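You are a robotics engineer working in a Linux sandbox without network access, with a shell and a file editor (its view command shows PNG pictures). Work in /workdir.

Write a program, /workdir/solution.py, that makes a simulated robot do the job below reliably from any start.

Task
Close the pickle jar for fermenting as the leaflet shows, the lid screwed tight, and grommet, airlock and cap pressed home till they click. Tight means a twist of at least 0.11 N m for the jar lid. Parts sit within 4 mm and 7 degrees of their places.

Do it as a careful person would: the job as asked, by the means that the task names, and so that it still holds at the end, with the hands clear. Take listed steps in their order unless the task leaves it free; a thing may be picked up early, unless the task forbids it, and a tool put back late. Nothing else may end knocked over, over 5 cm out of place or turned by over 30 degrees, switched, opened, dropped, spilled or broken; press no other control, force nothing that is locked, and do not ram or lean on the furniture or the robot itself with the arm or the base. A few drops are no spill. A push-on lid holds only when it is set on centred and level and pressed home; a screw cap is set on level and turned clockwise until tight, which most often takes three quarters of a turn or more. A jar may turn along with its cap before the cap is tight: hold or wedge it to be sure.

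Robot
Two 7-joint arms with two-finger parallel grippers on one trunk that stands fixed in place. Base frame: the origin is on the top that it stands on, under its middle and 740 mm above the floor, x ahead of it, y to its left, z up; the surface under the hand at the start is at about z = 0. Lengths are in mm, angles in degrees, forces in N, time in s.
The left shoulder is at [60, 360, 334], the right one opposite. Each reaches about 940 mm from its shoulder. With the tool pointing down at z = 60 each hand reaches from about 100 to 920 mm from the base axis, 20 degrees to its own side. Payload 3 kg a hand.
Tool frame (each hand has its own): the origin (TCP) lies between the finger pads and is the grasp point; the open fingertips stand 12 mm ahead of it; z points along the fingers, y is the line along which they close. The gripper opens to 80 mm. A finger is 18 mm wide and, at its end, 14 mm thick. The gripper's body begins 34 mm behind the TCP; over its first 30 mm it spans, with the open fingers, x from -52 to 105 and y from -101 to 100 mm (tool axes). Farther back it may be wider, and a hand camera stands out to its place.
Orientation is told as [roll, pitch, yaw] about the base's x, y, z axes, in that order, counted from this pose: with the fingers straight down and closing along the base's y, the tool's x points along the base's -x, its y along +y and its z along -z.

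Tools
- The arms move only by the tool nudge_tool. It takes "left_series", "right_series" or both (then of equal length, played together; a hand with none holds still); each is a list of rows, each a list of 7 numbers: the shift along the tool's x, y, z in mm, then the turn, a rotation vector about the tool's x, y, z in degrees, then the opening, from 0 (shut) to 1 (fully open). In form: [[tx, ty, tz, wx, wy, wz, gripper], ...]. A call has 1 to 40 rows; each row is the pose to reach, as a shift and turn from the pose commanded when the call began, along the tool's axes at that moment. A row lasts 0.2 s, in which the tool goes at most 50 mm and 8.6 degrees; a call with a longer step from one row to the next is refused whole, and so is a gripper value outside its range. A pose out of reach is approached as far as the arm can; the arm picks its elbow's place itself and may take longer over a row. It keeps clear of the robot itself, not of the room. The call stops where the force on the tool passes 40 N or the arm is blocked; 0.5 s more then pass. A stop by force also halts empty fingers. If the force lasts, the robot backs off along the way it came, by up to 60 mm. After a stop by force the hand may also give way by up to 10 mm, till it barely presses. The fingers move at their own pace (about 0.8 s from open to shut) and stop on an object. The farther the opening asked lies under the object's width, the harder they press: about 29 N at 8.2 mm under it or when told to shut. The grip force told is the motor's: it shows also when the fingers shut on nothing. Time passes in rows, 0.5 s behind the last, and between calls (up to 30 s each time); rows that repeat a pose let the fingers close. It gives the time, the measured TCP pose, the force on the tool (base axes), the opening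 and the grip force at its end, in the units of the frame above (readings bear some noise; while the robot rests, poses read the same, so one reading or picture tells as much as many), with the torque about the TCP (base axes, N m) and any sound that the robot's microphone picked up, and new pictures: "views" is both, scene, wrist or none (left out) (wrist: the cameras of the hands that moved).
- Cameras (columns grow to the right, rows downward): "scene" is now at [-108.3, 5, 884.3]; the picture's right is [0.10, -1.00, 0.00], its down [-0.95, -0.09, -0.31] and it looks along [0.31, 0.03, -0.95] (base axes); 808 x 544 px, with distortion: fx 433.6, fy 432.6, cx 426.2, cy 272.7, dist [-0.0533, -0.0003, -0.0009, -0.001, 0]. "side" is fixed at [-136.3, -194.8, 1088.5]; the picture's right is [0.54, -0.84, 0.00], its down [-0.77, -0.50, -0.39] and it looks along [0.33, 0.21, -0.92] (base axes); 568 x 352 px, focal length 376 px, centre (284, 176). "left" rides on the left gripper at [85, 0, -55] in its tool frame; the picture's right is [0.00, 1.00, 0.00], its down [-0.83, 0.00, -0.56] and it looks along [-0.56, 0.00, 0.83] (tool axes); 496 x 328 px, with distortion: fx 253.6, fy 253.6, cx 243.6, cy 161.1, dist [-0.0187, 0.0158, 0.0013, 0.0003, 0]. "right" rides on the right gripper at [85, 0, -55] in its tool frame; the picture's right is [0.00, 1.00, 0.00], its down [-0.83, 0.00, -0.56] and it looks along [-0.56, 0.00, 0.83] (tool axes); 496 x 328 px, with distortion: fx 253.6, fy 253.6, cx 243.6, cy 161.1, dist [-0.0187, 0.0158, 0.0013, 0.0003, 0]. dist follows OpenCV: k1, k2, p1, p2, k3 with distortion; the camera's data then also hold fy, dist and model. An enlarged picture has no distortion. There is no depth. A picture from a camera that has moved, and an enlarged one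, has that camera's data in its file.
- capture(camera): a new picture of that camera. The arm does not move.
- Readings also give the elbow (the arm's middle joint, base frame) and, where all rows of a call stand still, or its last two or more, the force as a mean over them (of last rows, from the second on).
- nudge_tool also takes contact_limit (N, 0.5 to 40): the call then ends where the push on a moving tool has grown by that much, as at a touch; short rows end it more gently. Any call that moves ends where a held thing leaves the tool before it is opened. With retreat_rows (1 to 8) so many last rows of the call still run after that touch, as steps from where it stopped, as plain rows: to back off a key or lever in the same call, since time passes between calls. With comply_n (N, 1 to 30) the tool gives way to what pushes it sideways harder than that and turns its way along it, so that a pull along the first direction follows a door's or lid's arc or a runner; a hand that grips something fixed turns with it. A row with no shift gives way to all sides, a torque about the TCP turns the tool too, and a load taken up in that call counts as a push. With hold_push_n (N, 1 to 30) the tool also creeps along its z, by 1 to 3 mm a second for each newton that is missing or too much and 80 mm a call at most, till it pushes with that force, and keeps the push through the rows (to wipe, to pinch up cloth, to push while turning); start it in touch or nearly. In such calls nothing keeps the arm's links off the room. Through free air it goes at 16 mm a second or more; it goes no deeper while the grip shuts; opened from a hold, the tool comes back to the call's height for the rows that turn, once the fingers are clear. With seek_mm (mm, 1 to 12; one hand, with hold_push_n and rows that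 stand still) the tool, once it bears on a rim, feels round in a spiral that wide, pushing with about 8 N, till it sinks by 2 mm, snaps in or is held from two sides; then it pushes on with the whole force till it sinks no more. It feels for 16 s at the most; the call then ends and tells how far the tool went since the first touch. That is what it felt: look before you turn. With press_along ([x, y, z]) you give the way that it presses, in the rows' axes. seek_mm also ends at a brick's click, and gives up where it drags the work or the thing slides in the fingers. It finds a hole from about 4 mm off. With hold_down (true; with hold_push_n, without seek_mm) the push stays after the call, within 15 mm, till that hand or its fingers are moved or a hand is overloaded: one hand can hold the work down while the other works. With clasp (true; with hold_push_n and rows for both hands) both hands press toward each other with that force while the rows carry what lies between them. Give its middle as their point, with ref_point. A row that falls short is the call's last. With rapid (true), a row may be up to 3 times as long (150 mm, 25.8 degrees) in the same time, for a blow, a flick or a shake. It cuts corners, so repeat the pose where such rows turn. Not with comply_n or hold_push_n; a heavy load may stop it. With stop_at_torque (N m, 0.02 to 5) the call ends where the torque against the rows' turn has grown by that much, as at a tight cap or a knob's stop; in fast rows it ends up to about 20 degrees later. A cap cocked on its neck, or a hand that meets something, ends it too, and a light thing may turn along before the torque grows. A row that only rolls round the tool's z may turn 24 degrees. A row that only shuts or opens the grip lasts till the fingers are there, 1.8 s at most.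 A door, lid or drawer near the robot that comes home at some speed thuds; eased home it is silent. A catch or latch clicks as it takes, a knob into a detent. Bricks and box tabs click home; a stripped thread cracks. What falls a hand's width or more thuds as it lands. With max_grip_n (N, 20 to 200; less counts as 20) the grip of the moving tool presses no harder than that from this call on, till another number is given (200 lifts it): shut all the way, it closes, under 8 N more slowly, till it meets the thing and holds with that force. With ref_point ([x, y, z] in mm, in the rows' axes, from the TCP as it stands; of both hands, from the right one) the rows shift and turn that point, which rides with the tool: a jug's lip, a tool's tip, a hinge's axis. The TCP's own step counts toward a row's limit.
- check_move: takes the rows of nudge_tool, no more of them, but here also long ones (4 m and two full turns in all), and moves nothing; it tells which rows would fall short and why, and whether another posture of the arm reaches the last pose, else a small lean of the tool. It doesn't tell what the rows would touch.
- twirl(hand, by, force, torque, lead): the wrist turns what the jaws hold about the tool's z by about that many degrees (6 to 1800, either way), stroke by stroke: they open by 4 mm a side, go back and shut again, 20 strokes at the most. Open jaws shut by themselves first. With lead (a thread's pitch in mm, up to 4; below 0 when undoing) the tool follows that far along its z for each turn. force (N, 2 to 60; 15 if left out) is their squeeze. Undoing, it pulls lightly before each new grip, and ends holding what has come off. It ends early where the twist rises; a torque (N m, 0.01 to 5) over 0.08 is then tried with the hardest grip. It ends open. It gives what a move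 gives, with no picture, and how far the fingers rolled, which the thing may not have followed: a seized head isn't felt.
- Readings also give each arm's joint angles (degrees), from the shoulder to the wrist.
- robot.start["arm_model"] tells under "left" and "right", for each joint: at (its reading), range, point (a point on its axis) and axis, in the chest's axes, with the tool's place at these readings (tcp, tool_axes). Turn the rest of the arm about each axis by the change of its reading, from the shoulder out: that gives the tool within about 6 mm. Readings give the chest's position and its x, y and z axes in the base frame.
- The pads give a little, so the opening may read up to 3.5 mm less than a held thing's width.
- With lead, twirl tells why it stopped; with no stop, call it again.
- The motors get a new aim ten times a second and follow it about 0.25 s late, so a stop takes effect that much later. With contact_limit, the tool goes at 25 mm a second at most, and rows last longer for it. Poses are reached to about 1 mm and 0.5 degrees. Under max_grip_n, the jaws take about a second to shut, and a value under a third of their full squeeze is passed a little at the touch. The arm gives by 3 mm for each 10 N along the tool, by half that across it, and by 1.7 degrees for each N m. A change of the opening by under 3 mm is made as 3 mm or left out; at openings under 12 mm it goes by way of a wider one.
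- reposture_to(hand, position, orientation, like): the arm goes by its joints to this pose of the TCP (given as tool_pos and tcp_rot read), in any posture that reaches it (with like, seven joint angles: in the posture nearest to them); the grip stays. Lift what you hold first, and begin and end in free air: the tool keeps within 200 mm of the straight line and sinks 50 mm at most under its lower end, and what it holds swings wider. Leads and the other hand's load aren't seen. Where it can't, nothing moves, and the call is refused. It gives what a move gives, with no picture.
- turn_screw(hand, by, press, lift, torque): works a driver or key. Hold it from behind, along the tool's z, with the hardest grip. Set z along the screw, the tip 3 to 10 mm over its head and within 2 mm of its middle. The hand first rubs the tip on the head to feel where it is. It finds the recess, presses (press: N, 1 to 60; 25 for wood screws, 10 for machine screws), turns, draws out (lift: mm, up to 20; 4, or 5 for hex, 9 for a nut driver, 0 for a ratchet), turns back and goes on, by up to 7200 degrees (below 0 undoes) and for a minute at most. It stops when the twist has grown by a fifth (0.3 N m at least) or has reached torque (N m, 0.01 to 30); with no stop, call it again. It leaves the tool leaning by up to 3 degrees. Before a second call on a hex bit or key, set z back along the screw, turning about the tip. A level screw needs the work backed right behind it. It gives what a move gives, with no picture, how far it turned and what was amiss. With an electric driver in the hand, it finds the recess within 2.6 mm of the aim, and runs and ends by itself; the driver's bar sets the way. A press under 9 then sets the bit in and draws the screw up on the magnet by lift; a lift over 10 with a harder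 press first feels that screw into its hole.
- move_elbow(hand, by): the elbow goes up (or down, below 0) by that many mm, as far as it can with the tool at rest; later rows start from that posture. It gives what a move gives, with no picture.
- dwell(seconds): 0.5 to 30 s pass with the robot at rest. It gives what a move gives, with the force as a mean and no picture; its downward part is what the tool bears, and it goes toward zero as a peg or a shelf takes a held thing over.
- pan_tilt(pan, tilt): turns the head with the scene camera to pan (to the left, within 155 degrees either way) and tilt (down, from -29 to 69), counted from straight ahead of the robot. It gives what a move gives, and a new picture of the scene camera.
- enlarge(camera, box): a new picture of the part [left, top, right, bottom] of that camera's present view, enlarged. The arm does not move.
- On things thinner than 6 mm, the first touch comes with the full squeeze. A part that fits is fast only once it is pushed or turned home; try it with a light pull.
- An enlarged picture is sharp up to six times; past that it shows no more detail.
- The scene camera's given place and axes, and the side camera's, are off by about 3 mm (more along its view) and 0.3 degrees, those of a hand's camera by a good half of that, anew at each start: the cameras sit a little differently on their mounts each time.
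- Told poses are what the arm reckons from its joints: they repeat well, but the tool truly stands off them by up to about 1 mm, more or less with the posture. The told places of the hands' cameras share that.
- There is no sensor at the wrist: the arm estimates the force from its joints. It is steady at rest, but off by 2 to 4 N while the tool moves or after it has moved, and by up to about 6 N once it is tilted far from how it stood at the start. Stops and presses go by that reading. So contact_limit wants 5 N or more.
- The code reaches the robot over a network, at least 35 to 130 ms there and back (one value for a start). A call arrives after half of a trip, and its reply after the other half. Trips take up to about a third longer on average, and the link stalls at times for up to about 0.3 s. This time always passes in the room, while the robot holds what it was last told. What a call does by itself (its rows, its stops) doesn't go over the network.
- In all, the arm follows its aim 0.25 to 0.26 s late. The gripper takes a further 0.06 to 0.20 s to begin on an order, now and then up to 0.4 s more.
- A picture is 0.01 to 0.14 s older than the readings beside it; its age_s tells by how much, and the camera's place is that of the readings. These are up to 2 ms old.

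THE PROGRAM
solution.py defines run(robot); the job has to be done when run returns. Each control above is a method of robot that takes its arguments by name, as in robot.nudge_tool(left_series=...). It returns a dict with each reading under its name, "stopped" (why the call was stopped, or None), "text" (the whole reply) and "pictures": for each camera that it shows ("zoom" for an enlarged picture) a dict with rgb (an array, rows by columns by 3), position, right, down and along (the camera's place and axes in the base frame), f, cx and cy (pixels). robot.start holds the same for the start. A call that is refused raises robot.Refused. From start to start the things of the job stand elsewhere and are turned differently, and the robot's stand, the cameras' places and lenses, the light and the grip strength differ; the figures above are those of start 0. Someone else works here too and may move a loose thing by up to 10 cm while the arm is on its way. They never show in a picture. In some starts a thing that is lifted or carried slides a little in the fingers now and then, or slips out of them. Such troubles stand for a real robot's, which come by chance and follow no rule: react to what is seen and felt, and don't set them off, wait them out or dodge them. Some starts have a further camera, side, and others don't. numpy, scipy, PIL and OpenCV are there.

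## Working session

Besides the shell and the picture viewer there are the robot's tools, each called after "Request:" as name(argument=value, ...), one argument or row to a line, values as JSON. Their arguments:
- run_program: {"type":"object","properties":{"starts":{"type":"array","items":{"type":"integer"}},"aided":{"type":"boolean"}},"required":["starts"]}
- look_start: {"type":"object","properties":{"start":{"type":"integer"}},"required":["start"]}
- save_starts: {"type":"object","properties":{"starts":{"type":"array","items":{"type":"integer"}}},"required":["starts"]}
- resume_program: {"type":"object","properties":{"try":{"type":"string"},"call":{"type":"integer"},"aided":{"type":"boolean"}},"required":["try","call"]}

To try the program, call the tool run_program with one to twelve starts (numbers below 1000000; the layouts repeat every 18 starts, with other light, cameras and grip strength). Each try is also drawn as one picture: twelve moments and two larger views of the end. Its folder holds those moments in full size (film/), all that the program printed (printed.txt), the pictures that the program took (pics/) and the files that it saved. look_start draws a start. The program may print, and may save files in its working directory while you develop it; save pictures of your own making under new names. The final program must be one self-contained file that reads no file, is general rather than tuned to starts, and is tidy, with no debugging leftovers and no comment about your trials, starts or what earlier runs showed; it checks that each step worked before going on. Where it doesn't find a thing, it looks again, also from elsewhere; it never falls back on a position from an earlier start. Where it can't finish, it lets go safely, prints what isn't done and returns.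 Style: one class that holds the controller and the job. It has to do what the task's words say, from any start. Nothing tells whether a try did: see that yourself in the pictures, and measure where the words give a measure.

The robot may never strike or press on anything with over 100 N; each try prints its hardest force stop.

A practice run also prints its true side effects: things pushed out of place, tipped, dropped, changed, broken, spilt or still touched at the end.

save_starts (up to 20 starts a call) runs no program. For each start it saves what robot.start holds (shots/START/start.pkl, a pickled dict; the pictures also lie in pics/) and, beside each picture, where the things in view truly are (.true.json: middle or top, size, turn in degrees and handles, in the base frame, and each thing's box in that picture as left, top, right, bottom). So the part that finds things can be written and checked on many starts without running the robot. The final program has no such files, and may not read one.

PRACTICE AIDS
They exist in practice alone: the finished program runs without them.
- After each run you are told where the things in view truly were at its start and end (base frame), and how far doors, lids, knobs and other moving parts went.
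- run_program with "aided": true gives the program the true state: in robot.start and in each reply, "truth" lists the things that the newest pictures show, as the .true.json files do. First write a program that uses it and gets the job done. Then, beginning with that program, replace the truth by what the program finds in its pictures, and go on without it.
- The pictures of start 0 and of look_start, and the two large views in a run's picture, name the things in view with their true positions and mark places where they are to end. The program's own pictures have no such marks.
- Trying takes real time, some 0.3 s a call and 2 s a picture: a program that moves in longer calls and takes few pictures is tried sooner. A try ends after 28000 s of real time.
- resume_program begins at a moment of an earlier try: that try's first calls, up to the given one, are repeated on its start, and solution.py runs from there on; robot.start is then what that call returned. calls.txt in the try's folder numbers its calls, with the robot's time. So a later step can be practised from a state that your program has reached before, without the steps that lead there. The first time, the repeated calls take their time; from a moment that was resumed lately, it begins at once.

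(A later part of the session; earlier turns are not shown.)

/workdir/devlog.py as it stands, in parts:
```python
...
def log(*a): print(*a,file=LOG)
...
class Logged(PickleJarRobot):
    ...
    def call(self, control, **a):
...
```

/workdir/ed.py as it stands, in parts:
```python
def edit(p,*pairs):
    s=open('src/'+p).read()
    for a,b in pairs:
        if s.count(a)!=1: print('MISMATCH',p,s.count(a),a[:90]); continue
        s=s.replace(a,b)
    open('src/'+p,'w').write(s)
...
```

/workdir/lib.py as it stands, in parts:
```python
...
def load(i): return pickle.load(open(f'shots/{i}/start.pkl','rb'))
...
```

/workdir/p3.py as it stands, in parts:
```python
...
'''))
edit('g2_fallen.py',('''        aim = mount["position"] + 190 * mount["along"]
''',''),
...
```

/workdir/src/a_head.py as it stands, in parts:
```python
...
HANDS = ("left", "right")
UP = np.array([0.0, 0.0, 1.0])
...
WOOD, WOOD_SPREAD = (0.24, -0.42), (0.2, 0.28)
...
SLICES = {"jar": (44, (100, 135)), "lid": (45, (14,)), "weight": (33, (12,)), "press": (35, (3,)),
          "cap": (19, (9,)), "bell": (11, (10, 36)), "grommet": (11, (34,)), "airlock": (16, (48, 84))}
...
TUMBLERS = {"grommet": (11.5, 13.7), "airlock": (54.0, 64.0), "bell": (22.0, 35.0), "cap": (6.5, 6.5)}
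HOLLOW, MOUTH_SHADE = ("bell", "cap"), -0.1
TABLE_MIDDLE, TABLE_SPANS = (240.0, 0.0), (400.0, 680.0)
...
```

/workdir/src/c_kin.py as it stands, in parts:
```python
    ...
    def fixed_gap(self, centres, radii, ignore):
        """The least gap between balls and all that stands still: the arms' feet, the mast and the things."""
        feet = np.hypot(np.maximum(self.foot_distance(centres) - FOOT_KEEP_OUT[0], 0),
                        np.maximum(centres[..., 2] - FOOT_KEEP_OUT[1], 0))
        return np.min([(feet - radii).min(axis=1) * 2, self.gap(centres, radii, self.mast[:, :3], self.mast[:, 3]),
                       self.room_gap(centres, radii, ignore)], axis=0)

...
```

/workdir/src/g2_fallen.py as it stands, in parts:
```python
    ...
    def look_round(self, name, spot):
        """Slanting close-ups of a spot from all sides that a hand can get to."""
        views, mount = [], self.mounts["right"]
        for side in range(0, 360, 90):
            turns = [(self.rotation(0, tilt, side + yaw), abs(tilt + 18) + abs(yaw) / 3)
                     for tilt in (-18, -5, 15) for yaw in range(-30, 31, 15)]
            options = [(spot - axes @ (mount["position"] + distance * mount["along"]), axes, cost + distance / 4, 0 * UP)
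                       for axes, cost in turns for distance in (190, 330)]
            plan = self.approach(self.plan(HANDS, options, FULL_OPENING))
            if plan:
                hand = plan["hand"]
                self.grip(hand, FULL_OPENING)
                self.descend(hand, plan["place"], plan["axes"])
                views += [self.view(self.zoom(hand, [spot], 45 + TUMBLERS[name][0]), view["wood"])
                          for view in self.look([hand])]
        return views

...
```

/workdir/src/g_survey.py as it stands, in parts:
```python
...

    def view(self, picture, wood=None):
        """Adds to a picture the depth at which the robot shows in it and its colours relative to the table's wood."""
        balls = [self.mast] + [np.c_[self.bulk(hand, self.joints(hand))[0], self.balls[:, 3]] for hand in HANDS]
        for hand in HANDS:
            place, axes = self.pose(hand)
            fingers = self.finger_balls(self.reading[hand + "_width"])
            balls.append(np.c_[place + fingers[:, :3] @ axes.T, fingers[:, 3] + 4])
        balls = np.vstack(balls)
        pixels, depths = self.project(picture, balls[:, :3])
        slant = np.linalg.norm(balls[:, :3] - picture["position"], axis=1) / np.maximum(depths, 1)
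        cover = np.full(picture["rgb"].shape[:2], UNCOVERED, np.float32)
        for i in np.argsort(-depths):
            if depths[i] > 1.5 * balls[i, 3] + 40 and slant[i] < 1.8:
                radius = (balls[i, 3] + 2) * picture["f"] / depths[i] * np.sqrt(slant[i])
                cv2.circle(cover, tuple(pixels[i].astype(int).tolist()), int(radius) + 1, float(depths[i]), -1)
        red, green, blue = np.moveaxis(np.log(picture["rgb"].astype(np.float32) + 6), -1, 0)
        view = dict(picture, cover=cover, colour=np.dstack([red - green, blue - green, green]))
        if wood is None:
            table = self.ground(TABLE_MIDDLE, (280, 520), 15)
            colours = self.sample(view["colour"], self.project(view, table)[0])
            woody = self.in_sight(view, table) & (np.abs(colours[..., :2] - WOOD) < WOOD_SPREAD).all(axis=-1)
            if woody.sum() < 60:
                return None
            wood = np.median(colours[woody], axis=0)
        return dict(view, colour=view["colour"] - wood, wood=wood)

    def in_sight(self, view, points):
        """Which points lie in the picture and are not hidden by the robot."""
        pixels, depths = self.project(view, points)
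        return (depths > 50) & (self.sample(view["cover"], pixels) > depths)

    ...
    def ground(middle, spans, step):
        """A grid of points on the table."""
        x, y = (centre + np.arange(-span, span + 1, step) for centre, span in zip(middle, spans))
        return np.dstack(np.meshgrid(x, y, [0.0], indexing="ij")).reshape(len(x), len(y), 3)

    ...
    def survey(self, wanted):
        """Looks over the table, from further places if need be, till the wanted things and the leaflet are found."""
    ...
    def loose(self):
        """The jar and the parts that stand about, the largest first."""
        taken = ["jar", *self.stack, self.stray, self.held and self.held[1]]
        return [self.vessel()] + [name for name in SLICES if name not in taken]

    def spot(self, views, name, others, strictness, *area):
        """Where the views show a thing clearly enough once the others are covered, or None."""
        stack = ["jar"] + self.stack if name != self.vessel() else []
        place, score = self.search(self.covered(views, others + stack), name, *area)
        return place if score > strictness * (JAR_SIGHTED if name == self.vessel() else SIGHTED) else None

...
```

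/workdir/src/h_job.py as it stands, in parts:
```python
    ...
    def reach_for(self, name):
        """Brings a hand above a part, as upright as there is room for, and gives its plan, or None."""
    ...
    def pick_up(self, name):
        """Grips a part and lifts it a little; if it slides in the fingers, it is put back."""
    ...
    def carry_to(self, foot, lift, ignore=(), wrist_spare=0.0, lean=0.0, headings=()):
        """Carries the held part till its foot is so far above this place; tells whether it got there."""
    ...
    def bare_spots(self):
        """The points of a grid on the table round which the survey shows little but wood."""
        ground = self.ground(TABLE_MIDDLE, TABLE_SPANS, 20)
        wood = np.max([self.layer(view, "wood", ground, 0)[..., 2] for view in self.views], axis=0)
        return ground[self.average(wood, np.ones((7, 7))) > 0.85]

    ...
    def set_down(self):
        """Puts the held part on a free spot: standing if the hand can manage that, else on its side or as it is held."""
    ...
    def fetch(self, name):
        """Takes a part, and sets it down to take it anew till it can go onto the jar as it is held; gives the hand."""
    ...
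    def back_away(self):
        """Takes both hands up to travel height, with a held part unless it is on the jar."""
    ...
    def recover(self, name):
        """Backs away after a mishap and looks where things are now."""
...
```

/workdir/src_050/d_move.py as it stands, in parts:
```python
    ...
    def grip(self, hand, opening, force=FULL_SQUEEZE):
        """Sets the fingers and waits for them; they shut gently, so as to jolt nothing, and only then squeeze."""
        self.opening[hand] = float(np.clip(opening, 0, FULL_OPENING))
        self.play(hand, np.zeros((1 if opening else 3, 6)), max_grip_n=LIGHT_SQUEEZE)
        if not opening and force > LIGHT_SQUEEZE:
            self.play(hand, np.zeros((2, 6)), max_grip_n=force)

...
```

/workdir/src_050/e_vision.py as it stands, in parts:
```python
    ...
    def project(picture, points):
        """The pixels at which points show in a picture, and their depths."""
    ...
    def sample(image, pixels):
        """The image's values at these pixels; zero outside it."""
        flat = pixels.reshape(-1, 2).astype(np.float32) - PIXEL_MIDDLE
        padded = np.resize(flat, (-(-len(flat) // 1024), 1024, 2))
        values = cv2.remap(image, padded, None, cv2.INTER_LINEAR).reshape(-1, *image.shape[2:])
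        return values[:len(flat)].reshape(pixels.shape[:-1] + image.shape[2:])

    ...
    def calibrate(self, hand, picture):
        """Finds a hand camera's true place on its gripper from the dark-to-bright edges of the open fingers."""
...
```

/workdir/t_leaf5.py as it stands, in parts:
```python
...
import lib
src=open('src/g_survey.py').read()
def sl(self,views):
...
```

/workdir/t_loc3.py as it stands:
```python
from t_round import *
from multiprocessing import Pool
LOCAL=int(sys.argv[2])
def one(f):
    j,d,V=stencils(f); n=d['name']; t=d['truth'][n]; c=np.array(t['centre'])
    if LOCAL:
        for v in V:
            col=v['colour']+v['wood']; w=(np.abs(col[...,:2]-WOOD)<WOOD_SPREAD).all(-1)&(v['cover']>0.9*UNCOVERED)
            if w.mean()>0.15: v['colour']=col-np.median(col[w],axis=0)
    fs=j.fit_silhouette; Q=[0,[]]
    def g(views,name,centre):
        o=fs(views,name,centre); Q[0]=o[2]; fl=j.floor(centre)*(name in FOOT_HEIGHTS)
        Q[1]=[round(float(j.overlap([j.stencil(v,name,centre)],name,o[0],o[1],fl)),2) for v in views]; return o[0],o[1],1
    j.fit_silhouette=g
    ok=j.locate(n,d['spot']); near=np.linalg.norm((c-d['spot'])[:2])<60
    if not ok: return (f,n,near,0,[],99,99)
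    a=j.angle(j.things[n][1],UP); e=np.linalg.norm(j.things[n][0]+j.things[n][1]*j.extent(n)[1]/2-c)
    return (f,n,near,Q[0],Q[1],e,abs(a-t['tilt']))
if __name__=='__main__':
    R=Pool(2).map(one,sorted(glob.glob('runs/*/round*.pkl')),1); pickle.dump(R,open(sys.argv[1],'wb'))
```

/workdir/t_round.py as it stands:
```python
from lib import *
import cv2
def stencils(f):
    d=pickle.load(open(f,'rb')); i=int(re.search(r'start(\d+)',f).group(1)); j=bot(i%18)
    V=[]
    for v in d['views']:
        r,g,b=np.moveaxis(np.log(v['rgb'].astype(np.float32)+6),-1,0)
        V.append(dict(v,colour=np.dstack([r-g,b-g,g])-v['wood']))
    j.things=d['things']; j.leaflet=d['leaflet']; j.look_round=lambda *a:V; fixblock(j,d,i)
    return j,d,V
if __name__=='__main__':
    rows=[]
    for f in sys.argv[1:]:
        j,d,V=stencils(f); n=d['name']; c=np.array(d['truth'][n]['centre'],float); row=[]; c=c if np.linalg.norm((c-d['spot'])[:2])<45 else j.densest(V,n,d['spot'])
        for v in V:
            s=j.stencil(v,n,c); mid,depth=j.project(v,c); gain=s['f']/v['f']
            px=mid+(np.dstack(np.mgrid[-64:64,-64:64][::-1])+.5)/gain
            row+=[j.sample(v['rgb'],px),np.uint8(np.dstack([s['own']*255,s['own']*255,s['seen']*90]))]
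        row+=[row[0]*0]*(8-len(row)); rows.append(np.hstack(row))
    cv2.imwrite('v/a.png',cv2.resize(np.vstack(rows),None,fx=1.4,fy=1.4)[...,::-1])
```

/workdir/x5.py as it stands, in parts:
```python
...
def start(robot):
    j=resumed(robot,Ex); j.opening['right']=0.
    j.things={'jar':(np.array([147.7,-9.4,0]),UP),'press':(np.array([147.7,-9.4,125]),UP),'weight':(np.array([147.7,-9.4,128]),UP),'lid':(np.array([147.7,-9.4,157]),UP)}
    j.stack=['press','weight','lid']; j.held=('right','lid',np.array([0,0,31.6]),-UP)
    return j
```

```bash
cd /workdir && cat /tmp/bash_jobs.1000/48f138078065/stdout | tail -70; cat /tmp/bash_jobs.1000/48f138078065/stderr | tail
```

```text
4 bell none [-58. 243.] 355 166 None
4 cap drag [ 211. -172.] 164 241 14
5 grommet drag [ 211. -204.] 103 217 22
5 grommet drag [ 75. -92.] 86 269 1
5 grommet drag [170.  59.] 235 321 21
5 airlock drag [ 211. -204.] 103 217 3
5 airlock drag [ 75. -92.] 86 269 1
5 bell drag [ 194. -407.] 251 142 15
5 cap none [ 33. -95.] 110 267 None
6 bell drag [211. -47.] 90 347 1
6 bell drag [350. 128.] 177 371 6
6 cap none [80. 20.] 118 340 None
7 grommet drag [109.  15.] 121 348 3
7 grommet drag [159.  88.] 92 289 15
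7 airlock drag [109.  15.] 121 348 3
7 airlock drag [159.  88.] 92 289 3
7 bell drag [150.  61.] 86 312 3
7 bell drag [150. -16.] 90 356 4
7 bell drag [156. 240.] 224 154 30
8 grommet none [467. 219.] 63 431 None
8 grommet none [152. 285.] 259 119 None
8 grommet none [309. 269.] 105 265 None
8 grommet none [291. 284.] 128 243 None
8 airlock none [309. 269.] 105 265 None
8 airlock drag [326. 471.] 258 288 28
9 grommet drag [188. -66.] 71 321 11
9 grommet drag [208. -59.] 65 335 6
9 airlock drag [145. -55.] 79 316 6
10 bell drag [67. 41.] 96 319 4
11 grommet drag [47. 59.] 103 302 2
11 grommet drag [ 281. -163.] 226 296 19
11 airlock none [47. 59.] 103 302 None
12 grommet drag [269.  -7.] 92 410 6
12 grommet none [314.  60.] 146 393 None
12 grommet drag [233.  78.] 89 331 6
12 airlock drag [263.  29.] 87 388 1
12 airlock drag [233.  78.] 89 331 4
12 bell drag [139. -61.] 79 309 7
12 bell drag [177. 233.] 225 173 2
12 bell drag [239.  71.] 87 340 0
13 grommet drag [ 201. -169.] 185 238 10
13 airlock drag [ 170. -223.] 240 176 1
13 airlock drag [ 188. -216.] 232 192 1
13 bell drag [83. 79.] 127 282 19
14 grommet none [263.  57.] 104 364 None
14 grommet drag [254. -40.] 117 374 2
14 grommet drag [133.  88.] 62 281 2
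14 grommet drag [270. -59.] 141 367 15
14 airlock none [263.  57.] 104 364 None
14 airlock none [ 161. -271.] 304 135 None
14 bell drag [ 80. -56.] 121 304 7
14 bell drag [99. 71.] 73 292 1
15 grommet drag [ 79. -59.] 81 302 2
15 grommet none [ 51. -49.] 103 311 None
15 airlock drag [ 79. -59.] 81 302 1
15 airlock none [  81. -114.] 116 247 None
16 grommet drag [127. -72.] 88 296 14
16 grommet none [  92. -257.] 276 108 None
16 airlock drag [127. -72.] 88 296 7
16 airlock drag [ 114. -217.] 232 153 1
16 bell drag [224. -19.] 73 379 3
16 bell drag [238. -71.] 115 340 7
16 bell drag [265. 323.] 330 208 5
16 cap drag [ 176. -326.] 338 121 10
17 bell drag [209. -82.] 89 315 7
17 bell drag [199. -99.] 102 296 18
grommet [35, 26, 11]
airlock [41, 24, 7]
bell [43, 27, 2]
cap [68, 2, 2]

real	18m55.984s
user	33m18.927s
sys	0m5.779s
```

```bash
cd /workdir && time python3 t_loc3.py loc_c.pkl 0 && python3 - <<'E'
import pickle,numpy as np
R={k:{r[0]:r for r in pickle.load(open(f'loc_{k}.pkl','rb'))} for k in 'acb'}
def s(r): return '%.2f e%2.0f a%3.0f'%(r[3],r[5],r[6])
for f in R['a']:
    rs=[R[k].get(f) for k in 'acb']
    if None in rs: continue
    good=[r[5]<6 and r[6]<25 for r in rs]
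    if len(set(good))>1 or (good[0] and min(r[3] for r in rs)<0.81) or (not good[0] and max(r[3] for r in rs)>0.6): print(f[5:],rs[0][2],' | '.join(map(s,rs)))
print(len(R['a']))
E
```

```text
021_start53/round115_grommet.pkl True 0.91 e 1 a  1 | 0.91 e 1 a  1 | 0.86 e 2 a 90
021_start61/round060_grommet.pkl True 0.93 e 2 a  0 | 0.93 e 2 a  0 | 0.93 e20 a  0
034_start44/round153_cap.pkl False 0.76 e691 a158 | 0.76 e691 a158 | 0.75 e691 a156
034_start44/round180_cap.pkl False 0.76 e691 a157 | 0.76 e691 a157 | 0.75 e691 a157
046_start81/round156_airlock.pkl False 0.52 e494 a 82 | 0.52 e494 a 82 | 0.63 e494 a 80
050_start103/round119_airlock.pkl True 0.32 e 6 a  7 | 0.32 e 6 a  7 | 0.34 e 5 a  7
050_start103/round173_airlock.pkl False 0.35 e12 a 20 | 0.35 e11 a 18 | 0.35 e 4 a  4
050_start103/round195_airlock.pkl False 0.29 e 2 a  2 | 0.29 e 4 a  4 | 0.30 e 4 a  5
050_start103/round200_airlock.pkl False 0.61 e 2 a  2 | 0.52 e 1 a  1 | 0.53 e 2 a  1
050_start104/round102_bell.pkl True 0.66 e 1 a  1 | 0.66 e 1 a  1 | 0.91 e 1 a  0
050_start104/round107_bell.pkl True 0.44 e 2 a  1 | 0.44 e 2 a  1 | 0.93 e 2 a  1
050_start104/round117_bell.pkl True 0.43 e 2 a  1 | 0.43 e 2 a  1 | 0.93 e 1 a  0
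050_start104/round122_bell.pkl True 0.43 e 2 a  2 | 0.43 e 1 a  1 | 0.94 e 2 a  1
050_start104/round134_bell.pkl True 0.43 e 2 a  1 | 0.43 e 2 a  1 | 0.94 e 1 a  1
050_start104/round139_bell.pkl True 0.43 e 2 a  1 | 0.43 e 2 a  2 | 0.94 e 2 a  1
050_start104/round153_bell.pkl True 0.43 e 2 a  2 | 0.43 e 2 a  2 | 0.93 e 2 a  0
050_start104/round158_bell.pkl True 0.42 e 2 a  1 | 0.42 e 2 a  1 | 0.94 e 2 a  1
050_start104/round172_bell.pkl True 0.40 e 2 a  1 | 0.40 e 2 a  1 | 0.94 e 1 a  0
050_start104/round177_bell.pkl True 0.39 e 1 a  1 | 0.39 e 2 a  2 | 0.94 e 1 a  0
050_start116/round123_cap.pkl True 0.75 e 1 a  1 | 0.75 e 1 a  1 | 0.96 e 1 a  1
050_start118/round111_bell.pkl True 0.78 e 2 a  0 | 0.78 e 2 a  0 | 0.92 e 2 a  1
219
real	3m24.600s
user	6m1.387s
sys	0m3.050s
```

```bash
cd /workdir && cat > /tmp/x.py <<'E'
from ed import *
edit('g_survey.py',
('''    def view(self, picture, wood=None):
        """Adds to a picture the depth at which the robot shows in it and its colours relative to the table's wood."""
''','''    def view(self, picture, area=(TABLE_MIDDLE, (280, 520), 15), wood=None):
        """Adds to a picture the depth at which the robot shows in it and its colours relative to the table's wood.

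        The wood's colour is measured in the area; if too little of it shows there and none is given, there is no view.
        """
'''),
('''        if wood is None:
            table = self.ground(TABLE_MIDDLE, (280, 520), 15)
            colours = self.sample(view["colour"], self.project(view, table)[0])
            woody = self.in_sight(view, table) & (np.abs(colours[..., :2] - WOOD) < WOOD_SPREAD).all(axis=-1)
            if woody.sum() < 60:
                return None
            wood = np.median(colours[woody], axis=0)
        return dict(view, colour=view["colour"] - wood, wood=wood)
''','''        table = self.ground(*area)
        colours = self.sample(view["colour"], self.project(view, table)[0])
        woody = self.in_sight(view, table) & (np.abs(colours[..., :2] - WOOD) < WOOD_SPREAD).all(axis=-1)
        if woody.sum() >= 60:
            wood = np.median(colours[woody], axis=0)
        return None if wood is None else dict(view, colour=view["colour"] - wood, wood=wood)
'''))
edit('g2_fallen.py',
('''        views, mount = [], self.mounts["right"]
''','''        views, mount = [], self.mounts["right"]
        # Sun and shade tint bell and cap as they do the wood right beside them.
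        around = spot[:2], [60 * (name in HOLLOW)] * 2, 6
'''),
('''45 + TUMBLERS[name][0]), view["wood"])''','''45 + TUMBLERS[name][0]), around, view["wood"])'''))
E
PYTHONPATH=. python3 /tmp/x.py
cat > e6.py <<'E'
def trial(j,name,rng):
    j.attempt=0
    j.pick_up(name); hand=j.held[0]; w=j.reading[hand+'_width']; jar=j.things['jar'][0]
    spots=j.bare_spots(); spots=spots[np.abs(np.linalg.norm((spots-jar)[:,:2],axis=1)-125)<20]; spots=spots[j.fixed_gap(spots[:,None]+20*UP,np.zeros(1),[name])>45]
    spots=spots[rng.permutation(len(spots))][:6]
    done=False
    for lean,h in [(85,110),(55,90),(30,120),(0,150)]:
        if any(j.carry_to(s+h*UP,20,lean=lean) for s in spots): done=True; break
    if not done: log('   NO DROP SPOT')
    j.grip(hand,w+12); j.call('dwell',seconds=3); j.grip(hand,79); log('   DROPPED',name)
    forced=[1]
    def rf(n):
        if forced: forced.pop(); return None
        return Logged.reach_for(j,n)
    j.reach_for=rf
    def mount(n):
        j.fetch(n); j.set_down(); j.back_away()
    j.mount=mount
    for attempt in range(1,4):
        j.attempt=attempt
        try:
            j.recover(name); mount(name); print(name,'ok',attempt,round(j.reading['time'])); break
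        except RuntimeError as e: print(name,attempt,e)
    del j.reach_for
    j.back_away()
    if j.held: j.set_down()
    j.stray=None; j.gone=getattr(j,'gone',[])+[name]
    j.loose=lambda: [n for n in Logged.loose(j) if n not in j.gone]
def run(robot):
    j=Logged(robot); t0=time.time()
    try:
        for hand in HANDS: j.calibrate(hand, robot.start["pictures"][hand])
        j.survey(SLICES); rng=np.random.default_rng(int(abs(j.things['jar'][0][0])))
        for name in [('grommet','airlock'),('bell','grommet'),('bell','airlock')][rng.integers(3)]: trial(j,name,rng)
    except Exception: log(traceback.format_exc()); print(traceback.format_exc()[-400:])
    print('real',round(time.time()-t0))
E
sh mk.sh e6.py; python3 -c "import solution" ; rm -f log.txt
```

```text
(no output)
```

Request:
run_program(
  starts=[7,9,12,16],
  aided=true,
)

```text
start 7: the program ran to its end; ended at 1156 s after 1259 calls; force stops 0; side effects: none; picture: runs/051_start7/film.png
truly, at the start (base frame, mm): pickle jar middle [229.0, 28.0, 85.0], turned -102.0 degrees; pickle press middle [224.0, 167.0, 20.0], turned -89.0 degrees; stoneware weight middle [145.0, -97.0, 15.0], turned -79.0 degrees; airlock bell middle [138.0, 247.0, 22.0], turned -92.0 degrees; jar lid middle [53.0, 183.0, 17.0], turned -107.0 degrees; rubber grommet middle [282.0, -114.0, 29.0], turned -106.0 degrees; airlock middle [265.0, -174.0, 49.0], turned -106.0 degrees; dust cap middle [-10.0, -231.0, 7.0], turned -59.0 degrees; leaflet middle [422.0, 408.0, 133.0], turned -96.0 degrees
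truly, at the end (base frame, mm): pickle jar middle [229.0, 28.0, 85.0], turned -102.0 degrees; pickle press middle [224.0, 167.0, 20.0], turned -89.0 degrees; stoneware weight middle [145.0, -97.0, 15.0], turned -79.0 degrees; airlock bell middle [441.0, 20.0, 22.0], turned -129.0 degrees; jar lid middle [53.0, 183.0, 17.0], turned -107.0 degrees; rubber grommet middle [492.0, -83.0, 11.0], turned -75.0 degrees; airlock middle [265.0, -174.0, 49.0], turned -106.0 degrees; dust cap middle [-10.0, -231.0, 7.0], turned -59.0 degrees
bell ok 1 607
grommet 1 there is no free spot for the grommet
grommet ok 2 1156
real 3773

start 9: the program ran to its end; ended at 885 s after 384 calls; force stops 0; side effects: none; picture: runs/051_start9/film.png
truly, at the start (base frame, mm): pickle jar middle [195.0, 5.0, 85.0], turned -62.0 degrees; pickle press middle [190.0, 131.0, 20.0], turned -73.0 degrees; stoneware weight middle [53.0, -207.0, 15.0], turned -92.0 degrees; airlock bell middle [197.0, 256.0, 22.0], turned -99.0 degrees; jar lid middle [65.0, 193.0, 17.0], turned -108.0 degrees; rubber grommet middle [320.0, -77.0, 29.0], turned -64.0 degrees; airlock middle [347.0, -133.0, 49.0], turned -64.0 degrees; dust cap middle [182.0, -356.0, 7.0], turned -115.0 degrees; leaflet middle [458.0, 284.0, 133.0], turned -76.0 degrees; parts block middle [334.0, -106.0, 14.0], turned -64.0 degrees
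truly, at the end (base frame, mm): pickle jar middle [195.0, 5.0, 85.0], turned -62.0 degrees; pickle press middle [190.0, 131.0, 20.0], turned -73.0 degrees; stoneware weight middle [53.0, -207.0, 15.0], turned -92.0 degrees; airlock bell middle [197.0, 256.0, 22.0], turned -99.0 degrees; jar lid middle [65.0, 193.0, 17.0], turned -108.0 degrees; rubber grommet middle [100.0, 32.0, 10.0], turned -159.0 degrees; airlock middle [229.0, -189.0, 16.0], turned 45.0 degrees; dust cap middle [182.0, -356.0, 7.0], turned -115.0 degrees; parts block middle [334.0, -106.0, 14.0], turned -64.0 degrees
grommet 1 no hand can reach the grommet
grommet 2 the grommet does not stand where it was seen
grommet 3 the grommet cannot be got out of its corner
airlock ok 1 885
real 2144

start 12: the program ran to its end; ended at 1020 s after 659 calls; force stops 0; side effects: none; picture: runs/051_start12/film.png
truly, at the start (base frame, mm): pickle jar middle [178.0, 8.0, 85.0], turned -101.0 degrees; pickle press middle [217.0, 175.0, 20.0], turned -65.0 degrees; stoneware weight middle [39.0, -119.0, 15.0], turned -76.0 degrees; airlock bell middle [182.0, 270.0, 22.0], turned -71.0 degrees; jar lid middle [74.0, 191.0, 17.0], turned -86.0 degrees; rubber grommet middle [314.0, -41.0, 29.0], turned -106.0 degrees; airlock middle [298.0, -101.0, 49.0], turned -106.0 degrees; dust cap middle [148.0, -215.0, 7.0], turned -109.0 degrees; leaflet middle [445.0, 269.0, 133.0], turned -100.0 degrees; parts block middle [306.0, -72.0, 14.0], turned -106.0 degrees
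truly, at the end (base frame, mm): pickle jar middle [178.0, 8.0, 85.0], turned -101.0 degrees; pickle press middle [217.0, 175.0, 20.0], turned -65.0 degrees; stoneware weight middle [39.0, -119.0, 15.0], turned -76.0 degrees; airlock bell middle [182.0, 270.0, 22.0], turned -71.0 degrees; jar lid middle [74.0, 191.0, 17.0], turned -86.0 degrees; rubber grommet middle [454.0, -204.0, 10.0], turned -167.0 degrees; airlock middle [465.0, -101.0, 16.0], turned -164.0 degrees; dust cap middle [139.0, -214.0, 7.0], turned -111.0 degrees; parts block middle [306.0, -72.0, 14.0], turned -106.0 degrees
grommet ok 1 541
airlock 1 the airlock cannot be got out of its corner
airlock ok 2 1020
real 2705

start 16: the program ran to its end; ended at 1132 s after 524 calls; force stops 0; side effects: none; picture: runs/051_start16/film.png
truly, at the start (base frame, mm): pickle jar middle [157.0, 11.0, 85.0], turned -79.0 degrees; pickle press middle [193.0, 223.0, 20.0], turned -92.0 degrees; stoneware weight middle [85.0, -154.0, 15.0], turned -75.0 degrees; airlock bell middle [250.0, 321.0, 22.0], turned -67.0 degrees; jar lid middle [44.0, 195.0, 17.0], turned -97.0 degrees; rubber grommet middle [189.0, -163.0, 29.0], turned -96.0 degrees; airlock middle [182.0, -224.0, 49.0], turned -96.0 degrees; dust cap middle [202.0, -308.0, 7.0], turned -52.0 degrees
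truly, at the end (base frame, mm): pickle jar middle [157.0, 11.0, 85.0], turned -79.0 degrees; pickle press middle [193.0, 223.0, 20.0], turned -92.0 degrees; stoneware weight middle [85.0, -154.0, 15.0], turned -75.0 degrees; airlock bell middle [250.0, 321.0, 22.0], turned -67.0 degrees; jar lid middle [44.0, 195.0, 17.0], turned -97.0 degrees; rubber grommet middle [378.0, 3.0, 10.0], turned -135.0 degrees; airlock middle [429.0, -151.0, 16.0], turned -44.0 degrees; dust cap middle [202.0, -308.0, 7.0], turned -52.0 degrees
grommet ok 1 452
airlock 1 the airlock was not found again
airlock 2 the airlock was not found again
airlock ok 3 1132
real 2723
```

```bash
cd /workdir; for s in 7 9 12 16; do echo "--- $s"; grep -E '^==|^!!|LOCATE|DROP|SLANT|SIL' runs/051_start$s/log.txt | cut -c1-150 | head -50; done
```

```text
--- 7
== survey
== pick_up bell
   DROPPED bell
== recover bell
== survey
   SIL024 bell 4 views [290.0, 142.5, 12.0] [290.7, 141.5, 11.2] tilt 90 q 0.93
   LOCATE bell True [300.0, 140.0, 12.0] tilt 90 err [1.2, -0.6, 0.5] tilt 90
== pick_up bell
== drag_out bell
   SIL029 bell 4 views [347.6, 75.1, 11.5] [351.0, 76.9, 10.4] tilt 90 q 0.93
   LOCATE bell True [360.1, 80.1, 11.5] tilt 90 err [0.5, 0.1, 0.4] tilt 90
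== set_down
   SLANT 94 lean 90
   SIL041 bell 4 views [445.7, -3.9, 12.1] [444.6, 0.7, 11.0] tilt 90 q 0.93
   LOCATE bell True [445.7, -1.4, 9.6] tilt 90 err [-0.6, 0.2, 0.5] tilt 90
== pick_up bell
== set_down
   SLANT 36 lean 0
   SIL053 bell 4 views [442.3, 22.1, 27.0] [442.5, 21.7, 21.6] tilt 179 q 0.94
   LOCATE bell True [439.8, 19.6, 22.0] tilt 0 err [0.5, -0.3, -0.5] tilt 0
== pick_up bell
== set_down
== pick_up grommet
   DROPPED grommet
== recover grommet
== survey
   SIL075 grommet 4 views [430.0, -55.0, 12.0] [428.9, -54.3, 10.1] tilt 89 q 0.92
   LOCATE grommet True [430.0, -52.5, 12.0] tilt 89 err [-0.1, 0.4, 0.9] tilt 90
== pick_up grommet
== drag_out grommet
   SIL080 grommet 4 views [476.3, -137.7, 11.9] [476.8, -138.2, 9.8] tilt 93 q 0.92
   LOCATE grommet True [478.8, -140.2, 11.9] tilt 93 err [-0.2, 0.2, 1.4] tilt 90
== set_down
!! set_down RuntimeError('there is no free spot for the grommet')
== recover grommet
== survey
== set_down
   SLANT 48 lean 100
--- 9
== survey
== pick_up grommet
   DROPPED grommet
== recover grommet
== survey
   SIL024 grommet 4 views [102.5, 30.0, 9.5] [100.8, 30.8, 10.4] tilt 57 q 0.86
   LOCATE grommet True [100.0, 32.5, 12.0] tilt 57 err [0.2, 0.4, 1.0] tilt 59
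== pick_up grommet
== drag_out grommet
!! drag_out RuntimeError('no hand can reach the grommet')
!! pick_up RuntimeError('no hand can reach the grommet')
== recover grommet
== survey
   SIL036 grommet 4 views [102.5, 32.5, 12.0] [100.7, 30.9, 9.7] tilt 18 q 0.88
   LOCATE grommet True [100.0, 32.5, 12.0] tilt 0 err [0.7, -1.1, -0.5] tilt 59
== pick_up grommet
!! pick_up RuntimeError('the grommet does not stand where it was seen')
== recover grommet
== survey
   SIL055 grommet 4 views [100.0, 30.0, 9.5] [100.9, 30.6, 10.2] tilt 58 q 0.89
   LOCATE grommet True [100.0, 32.5, 12.0] tilt 58 err [0.3, 0.1, 0.9] tilt 59
== pick_up grommet
== drag_out grommet
!! drag_out RuntimeError('the grommet cannot be got out of its corner')
!! pick_up RuntimeError('the grommet cannot be got out of its corner')
== pick_up airlock
   DROPPED airlock
== recover airlock
== survey
   SIL070 airlock 4 views [267.5, -192.5, 17.0] [269.5, -193.5, 16.4] tilt 90 q 0.90
   LOCATE airlock True [255.0, -187.5, 12.0] tilt 90 err [-0.2, 1.1, 0.5] tilt 90
== pick_up airlock
== drag_out airlock
   SIL075 airlock 4 views [215.3, -217.4, 16.6] [218.5, -219.4, 16.2] tilt 90 q 0.91
   LOCATE airlock True [220.3, -219.9, 16.6] tilt 90 err [0.7, 0.9, 0.5] tilt 90
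== set_down
   SLANT 90 lean 90
   SIL087 airlock 4 views [238.2, -198.6, 15.6] [237.9, -198.3, 16.3] tilt 91 q 0.92
   LOCATE airlock True [238.2, -198.6, 15.6] tilt 91 err [0.7, 0.9, 1.0] tilt 90
== pick_up airlock
== set_down
   SLANT 45 lean 90
--- 12
== survey
== pick_up grommet
   DROPPED grommet
== recover grommet
== survey
   SIL024 grommet 4 views [275.0, -252.5, 7.0] [274.9, -252.6, 7.3] tilt 179 q 0.96
   LOCATE grommet True [277.5, -250.0, 12.0] tilt 180 err [-0.1, -0.6, -0.6] tilt 180
== pick_up grommet
== drag_out grommet
   SIL029 grommet 4 views [319.5, -339.6, 7.4] [319.3, -339.7, 7.5] tilt 178 q 0.95
   LOCATE grommet True [319.5, -339.6, 7.4] tilt 180 err [0.3, 0.3, -0.6] tilt 180
== set_down
   SLANT 130 lean 100
   SIL041 grommet 4 views [479.3, -83.4, 11.7] [479.4, -83.7, 10.5] tilt 59 q 0.91
   LOCATE grommet True [471.8, -88.4, 14.2] tilt 59 err [0.6, 0.6, 0.8] tilt 59
== pick_up grommet
== set_down
   SLANT 9 lean 60
== pick_up airlock
   DROPPED airlock
== recover airlock
== survey
   SIL063 airlock 4 views [185.0, -227.5, 16.5] [183.8, -227.2, 15.9] tilt 92 q 0.91
   LOCATE airlock True [197.5, -237.5, 24.0] tilt 92 err [-1.1, 0.2, 2.2] tilt 90
== pick_up airlock
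== drag_out airlock
!! drag_out RuntimeError('the airlock cannot be got out of its corner')
!! pick_up RuntimeError('the airlock cannot be got out of its corner')
== recover airlock
== survey
   SIL073 airlock 2 views [637.5, -570.0, 74.0] [626.4, -595.7, 102.8] tilt 50 q 0.26
   LOCATE airlock False [632.5, -587.5, 24.0] [176.0, -218.0, 16.0] 90
   SIL078 airlock 4 views [185.0, -227.5, 16.5] [183.7, -227.4, 15.9] tilt 93 q 0.90
   LOCATE airlock True [197.5, -237.5, 24.0] tilt 93 err [-1.3, 0.1, 2.6] tilt 90
== pick_up airlock
== drag_out airlock
   SIL083 airlock 4 views [260.2, -265.0, 15.4] [261.0, -263.9, 16.1] tilt 90 q 0.92
   LOCATE airlock True [260.2, -260.0, 17.9] tilt 90 err [0.3, 0.3, 0.7] tilt 90
== set_down
   SLANT 41 lean 90
--- 16
== survey
== pick_up grommet
   DROPPED grommet
== recover grommet
== survey
   SIL024 grommet 4 views [377.5, -165.0, 7.0] [378.2, -166.3, 7.2] tilt 177 q 0.93
   LOCATE grommet True [372.5, -165.0, 12.0] tilt 180 err [2.2, -3.3, -2.6] tilt 170
== pick_up grommet
== drag_out grommet
   SIL029 grommet 4 views [459.8, -219.2, 7.4] [460.2, -219.2, 7.3] tilt 178 q 0.95
   LOCATE grommet True [459.8, -219.2, 7.4] tilt 180 err [0.2, -0.2, -0.6] tilt 180
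== set_down
   SLANT 130 lean 100
   SIL040 grommet 4 views [386.1, -1.3, 8.8] [385.1, -1.3, 8.9] tilt 39 q 0.88
   LOCATE grommet True [391.1, 3.7, 13.8] tilt 39 err [0.8, 0.6, 0.4] tilt 59
== pick_up grommet
== set_down
== pick_up airlock
   DROPPED airlock
== recover airlock
== survey
   SIL062 airlock 4 views [307.5, -27.5, 33.5] [308.7, -27.8, 27.4] tilt 179 q 0.69
   LOCATE airlock False [307.5, -27.5, 36.0] [309.0, -28.0, 41.0] 180
   SIL065 airlock 2 views [-40.0, -280.0, 74.0] [-64.5, -267.4, 93.0] tilt 22 q 0.35
   LOCATE airlock False [-25.0, -287.5, 24.0] [309.0, -28.0, 41.0] 180
   SIL068 airlock 2 views [25.0, 277.5, 44.0] [25.0, 277.5, 44.0] tilt 73 q 0.00
   LOCATE airlock False [-25.0, 285.0, 24.0] [309.0, -28.0, 41.0] 180
!! recover RuntimeError('the airlock was not found again')
== recover airlock
== survey
   SIL080 airlock 4 views [307.5, -27.5, 36.0] [309.3, -27.8, 27.3] tilt 179 q 0.73
   LOCATE airlock False [307.5, -27.5, 36.0] [309.0, -28.0, 41.0] 180
   SIL084 airlock 3 views [607.5, -142.5, 86.0] [600.0, -157.2, 113.9] tilt 97 q 0.40
   LOCATE airlock False [627.5, -105.0, 36.0] [309.0, -28.0, 41.0] 180
   SIL088 airlock 3 views [655.0, -175.0, 86.0] [656.6, -179.1, 107.6] tilt 173 q 0.26
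   LOCATE airlock False [627.5, -212.5, 36.0] [309.0, -28.0, 41.0] 180
!! recover RuntimeError('the airlock was not found again')
== recover airlock
== survey
   SIL103 airlock 4 views [307.5, -27.5, 33.5] [309.1, -27.5, 27.0] tilt 179 q 0.69
   LOCATE airlock True [307.5, -27.5, 36.0] tilt 180 err [0.1, 0.5, 0.5] tilt 180
== pick_up airlock
== drag_out airlock
   SIL108 airlock 4 views [354.2, -70.2, 16.0] [355.5, -73.4, 16.3] tilt 90 q 0.90
   LOCATE airlock True [339.2, -120.2, 28.5] tilt 90 err [0.0, -0.4, 0.5] tilt 90
== set_down
   SLANT 41 lean 90
```

```bash
cd /workdir && awk '/== drag_out grommet/{f=1} f' runs/051_start7/log.txt | awk '/== set_down/{c++} c==1' | cut -c1-170 | awk '{k=$1" "$2" "$3; if($1~/^[0-9]/)k=$2" "$3; n[k]++} END{for(k in n)print n[k],k}' | sort -rn | head; awk '/== drag_out grommet/{f=1} f' runs/051_start7/log.txt | awk '/== set_down/{c++} c==1' | cut -c1-200 | head -24; echo; echo ---12; awk '/== drag_out airlock/{c++} c==1' runs/051_start12/log.txt | head -14 | cut -c1-220; echo ---9;  awk '/== drag_out grommet/{c++} c==2' runs/051_start9/log.txt | head -14 | cut -c1-220
```

```text
689 REFUSED reposture_to it
53 plan None 
3 repos l
2 nudge r
1 search weight 4
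1 search weight 2
1 search press 4
1 search press 2
1 search lid 4
1 search lid 2
== set_down
 886.4 nudge r [450.5, -143.2, 77.2] [-0.1, 45.1, -169.8] F [0.4, -1.6, 0.3] Mz 0.11 w 14.9 16.6   
 889.0 nudge r [509.2, -201.7, 399.6] [-0.1, 45.1, -169.8] F [1.8, -0.4, -0.9] Mz 0.02 w 14.9 16.4   
   REFUSED reposture_to it found no way there; nothing moved
   REFUSED reposture_to it found no way there; nothing moved
   REFUSED reposture_to it found no way there; nothing moved
   REFUSED reposture_to it found no way there; nothing moved
   REFUSED reposture_to it found no way there; nothing moved
   REFUSED reposture_to it found no way there; nothing moved
   REFUSED reposture_to it found no way there; nothing moved
   REFUSED reposture_to it found no way there; nothing moved
   REFUSED reposture_to it found no way there; nothing moved
   REFUSED reposture_to it found no way there; nothing moved
   REFUSED reposture_to it found no way there; nothing moved
   REFUSED reposture_to it found no way there; nothing moved
   REFUSED reposture_to it found no way there; nothing moved
   plan None
   REFUSED reposture_to it found no way there; nothing moved
   REFUSED reposture_to it found no way there; nothing moved
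   REFUSED reposture_to it found no way there; nothing moved
   REFUSED reposture_to it found no way there; nothing moved
   REFUSED reposture_to it found no way there; nothing moved
   REFUSED reposture_to it found no way there; nothing moved
   REFUSED reposture_to it found no way there; nothing moved

---12
== drag_out airlock
 674.3 nudge l [211.5, -188.9, 399.4] [0.1, -18.2, -105.0] F [0.5, -1.2, -0.9] Mz -0.17 w 80.0 0.0   
 678.0 repos l [179.6, -216.2, 399.8] [-0.1, 20.1, 109.7] F [1.5, -1.8, -0.3] Mz -0.14 w 80.0 0.1   
   check ["left hand would fall short: row 3 (row 3: the arm would meet the robot's body; short by 24.0 mm and 0.0 degree"]
 679.5 repos l [133.9, -155.8, 399.8] [-0.1, 20.2, 109.9] F [2.2, -1.4, -0.5] Mz -0.03 w 80.0 0.0   
   plan ('left', 'park', 110.0, 'room', 0, [128.8, -22.8, -42.1, 131.6, -27.8, 49.0, -148.2])
 681.2 nudge l [133.9, -156.0, 400.3] [-0.1, 20.1, 109.8] F [1.6, -1.3, -0.8] Mz -0.07 w 64.0 0.1  {'max_grip_n': 20} 
 684.3 nudge l [180.0, -215.9, 83.8] [-0.1, 19.8, 109.9] F [1.3, -0.3, 0.0] Mz -0.18 w 61.0 0.1   
 685.2 nudge l [182.7, -226.1, 44.7] [0.0, 19.9, 110.4] F [1.4, -1.2, 0.3] Mz -0.18 w 61.0 0.1   
 686.1 nudge l [183.5, -226.9, 43.8] [0.0, 19.9, 110.4] F [1.3, -0.8, 0.5] Mz -0.13 w 61.0 0.0   
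 686.9 nudge l [184.0, -226.7, 42.6] [0.5, 20.1, 110.0] F [1.2, -1.0, 0.5] Mz -0.16 w 61.0 0.2   
 687.6 nudge l [184.0, -226.8, 42.7] [-0.2, 20.4, 109.8] F [1.5, -0.8, 0.0] Mz -0.18 w 61.0 0.1   
   WAY not clear
   WAY not clear
---9
== drag_out grommet
 439.5 nudge r [99.7, 85.8, 401.0] [0.0, -17.8, -90.1] F [-2.0, 1.4, -0.6] Mz 0.12 w 78.5 0.1   
 441.2 repos l [119.3, 699.0, 763.3] [0.0, -0.2, 79.9] F [1.4, 1.5, -1.3] Mz -0.09 w 80.1 0.1   
 446.4 repos r [56.0, 4.5, 399.9] [0.1, 40.0, 90.2] F [-0.1, 1.8, -0.2] Mz 0.03 w 78.5 0.0   
   plan ('right', 'park', 80.0, 'room', 0, [89.5, -7.7, 0.9, 116.1, 0.4, 111.6, 0.4])
 449.1 nudge r [56.0, 4.5, 399.6] [0.1, 40.0, 90.2] F [0.0, 2.0, -0.1] Mz 0.01 w 41.7 0.0  {'max_grip_n': 20} 
 452.0 nudge r [101.3, 63.6, 79.4] [0.1, 40.1, 90.2] F [-0.8, 0.8, 0.9] Mz 0.11 w 41.7 0.0   
 453.0 nudge r [101.4, 41.7, 43.0] [-0.2, 39.9, 89.7] F [-3.9, 3.4, 0.8] Mz 0.34 w 41.7 0.0   
!! drag_out RuntimeError('the grommet cannot be got out of its corner')
!! pick_up RuntimeError('the grommet cannot be got out of its corner')
 454.0 nudge r [100.4, 63.4, 78.2] [-0.3, 39.8, 89.5] F [-0.3, 0.9, -1.0] Mz -0.09 w 41.7 0.2   
 456.6 nudge r [57.6, 5.7, 401.1] [0.1, 40.1, 90.2] F [-0.4, 0.9, 0.1] Mz -0.03 w 41.7 0.0   
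== pick_up airlock
 466.9 repos r [348.1, -132.6, 399.8] [0.2, 0.0, 80.1] F [-1.4, 1.7, -2.5] Mz -0.05 w 41.7 0.0   
```

```bash
cd /workdir && grep -v 'REFUSED\|plan None\|search' runs/051_start7/log.txt | awk '/== drag_out grommet/{f=1} f' | grep -n 'plan\|repos\|==\|!!' | cut -c1-170 | sed -n '8,40p'; grep -c REFUSED runs/05[01]*/log.txt runs/048*/log.txt | tr '\n' ' '
```

```text
22:   plan ('right', 'park', 20.0, 'room', 59, [-104.7, 37.0, 129.7, 133.9, -13.4, 63.0, -55.6])
26: 813.6 repos r [505.5, -139.2, 400.1] [0.1, -4.9, 179.9] F [0.8, -0.2, 3.0] Mz 0.01 w 79.2 0.0   
27:   plan ('right', 'park', 20.0, 'room', 35, [23.8, -8.4, 1.6, 117.2, 2.5, 75.8, -155.3])
31: 827.8 repos r [382.9, -477.7, 763.0] [0.1, -0.1, -20.1] F [0.5, 0.4, 1.4] Mz -0.02 w 79.2 0.0   
32: 830.3 repos l [477.6, -92.6, 399.9] [-0.1, -17.7, -90.2] F [0.1, -0.5, 3.1] Mz -0.08 w 79.6 0.0   
33:   plan ('left', 'park', 20.0, 'room', 61, [-2.9, 4.0, 48.2, 109.1, 11.7, 55.9, -50.6])
39: 844.3 repos l [383.3, 477.7, 763.4] [-0.2, -0.2, 20.0] F [0.5, 1.0, 0.7] Mz -0.13 w 79.6 0.1   
40: 849.6 repos r [510.3, -202.7, 399.6] [-0.2, 45.2, -170.0] F [-0.5, 1.5, -0.5] Mz -0.14 w 79.2 0.0   
41:   plan ('right', 'park', 20.0, 'room', 11, [-36.7, -22.9, 44.2, 125.6, -148.0, -28.3, -21.0])
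51:== set_down
54: 958.4 repos l [280.8, 623.9, 763.4] [-0.1, 0.0, 50.2] F [0.3, 0.7, 1.2] Mz -0.18 w 79.6 0.1   
55: 960.4 repos l [119.2, 699.0, 762.9] [0.1, 0.2, 80.2] F [2.6, 0.0, 2.8] Mz -0.24 w 79.6 0.1   
56: 963.0 repos l [383.5, 477.7, 762.8] [0.0, 0.0, 20.0] F [-1.3, 2.2, 1.5] Mz -0.14 w 79.6 0.1   
57:!! set_down RuntimeError('there is no free spot for the grommet')
58:== recover grommet
59:== survey
60:== set_down
61:1140.7 repos r [546.3, -143.8, 399.9] [-0.1, 51.9, -165.3] F [-0.8, -0.1, -0.8] Mz -0.12 w 14.9 16.5   
62:   plan ('right', 'park', 20.0, 'room', 6, [-40.7, -18.4, 53.9, 122.2, -142.5, -19.2, -26.1])
runs/050_start103/log.txt:13 runs/050_start104/log.txt:0 runs/050_start110/log.txt:8 runs/050_start112/log.txt:16 runs/050_start113/log.txt:0 runs/050_start114/log.txt:10 runs/050_start115/log.txt:24 runs/050_start116/log.txt:7 runs/050_start117/log.txt:2 runs/050_start118/log.txt:19 runs/050_start119/log.txt:12 runs/050_start131/log.txt:0 runs/051_start12/log.txt:234 runs/051_start16/log.txt:12 runs/051_start7/log.txt:853 runs/051_start9/log.txt:0 runs/048_start100/log.txt:1 runs/048_start101/log.txt:0 runs/048_start102/log.txt:0 runs/048_start91/log.txt:11 runs/048_start92/log.txt:65 runs/048_start93/log.txt:12 runs/048_start94/log.txt:24 runs/048_start95/log.txt:0 runs/048_start96/log.txt:12 runs/048_start97/log.txt:14 runs/048_start98/log.txt:1 runs/048_start99/log.txt:1 
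```

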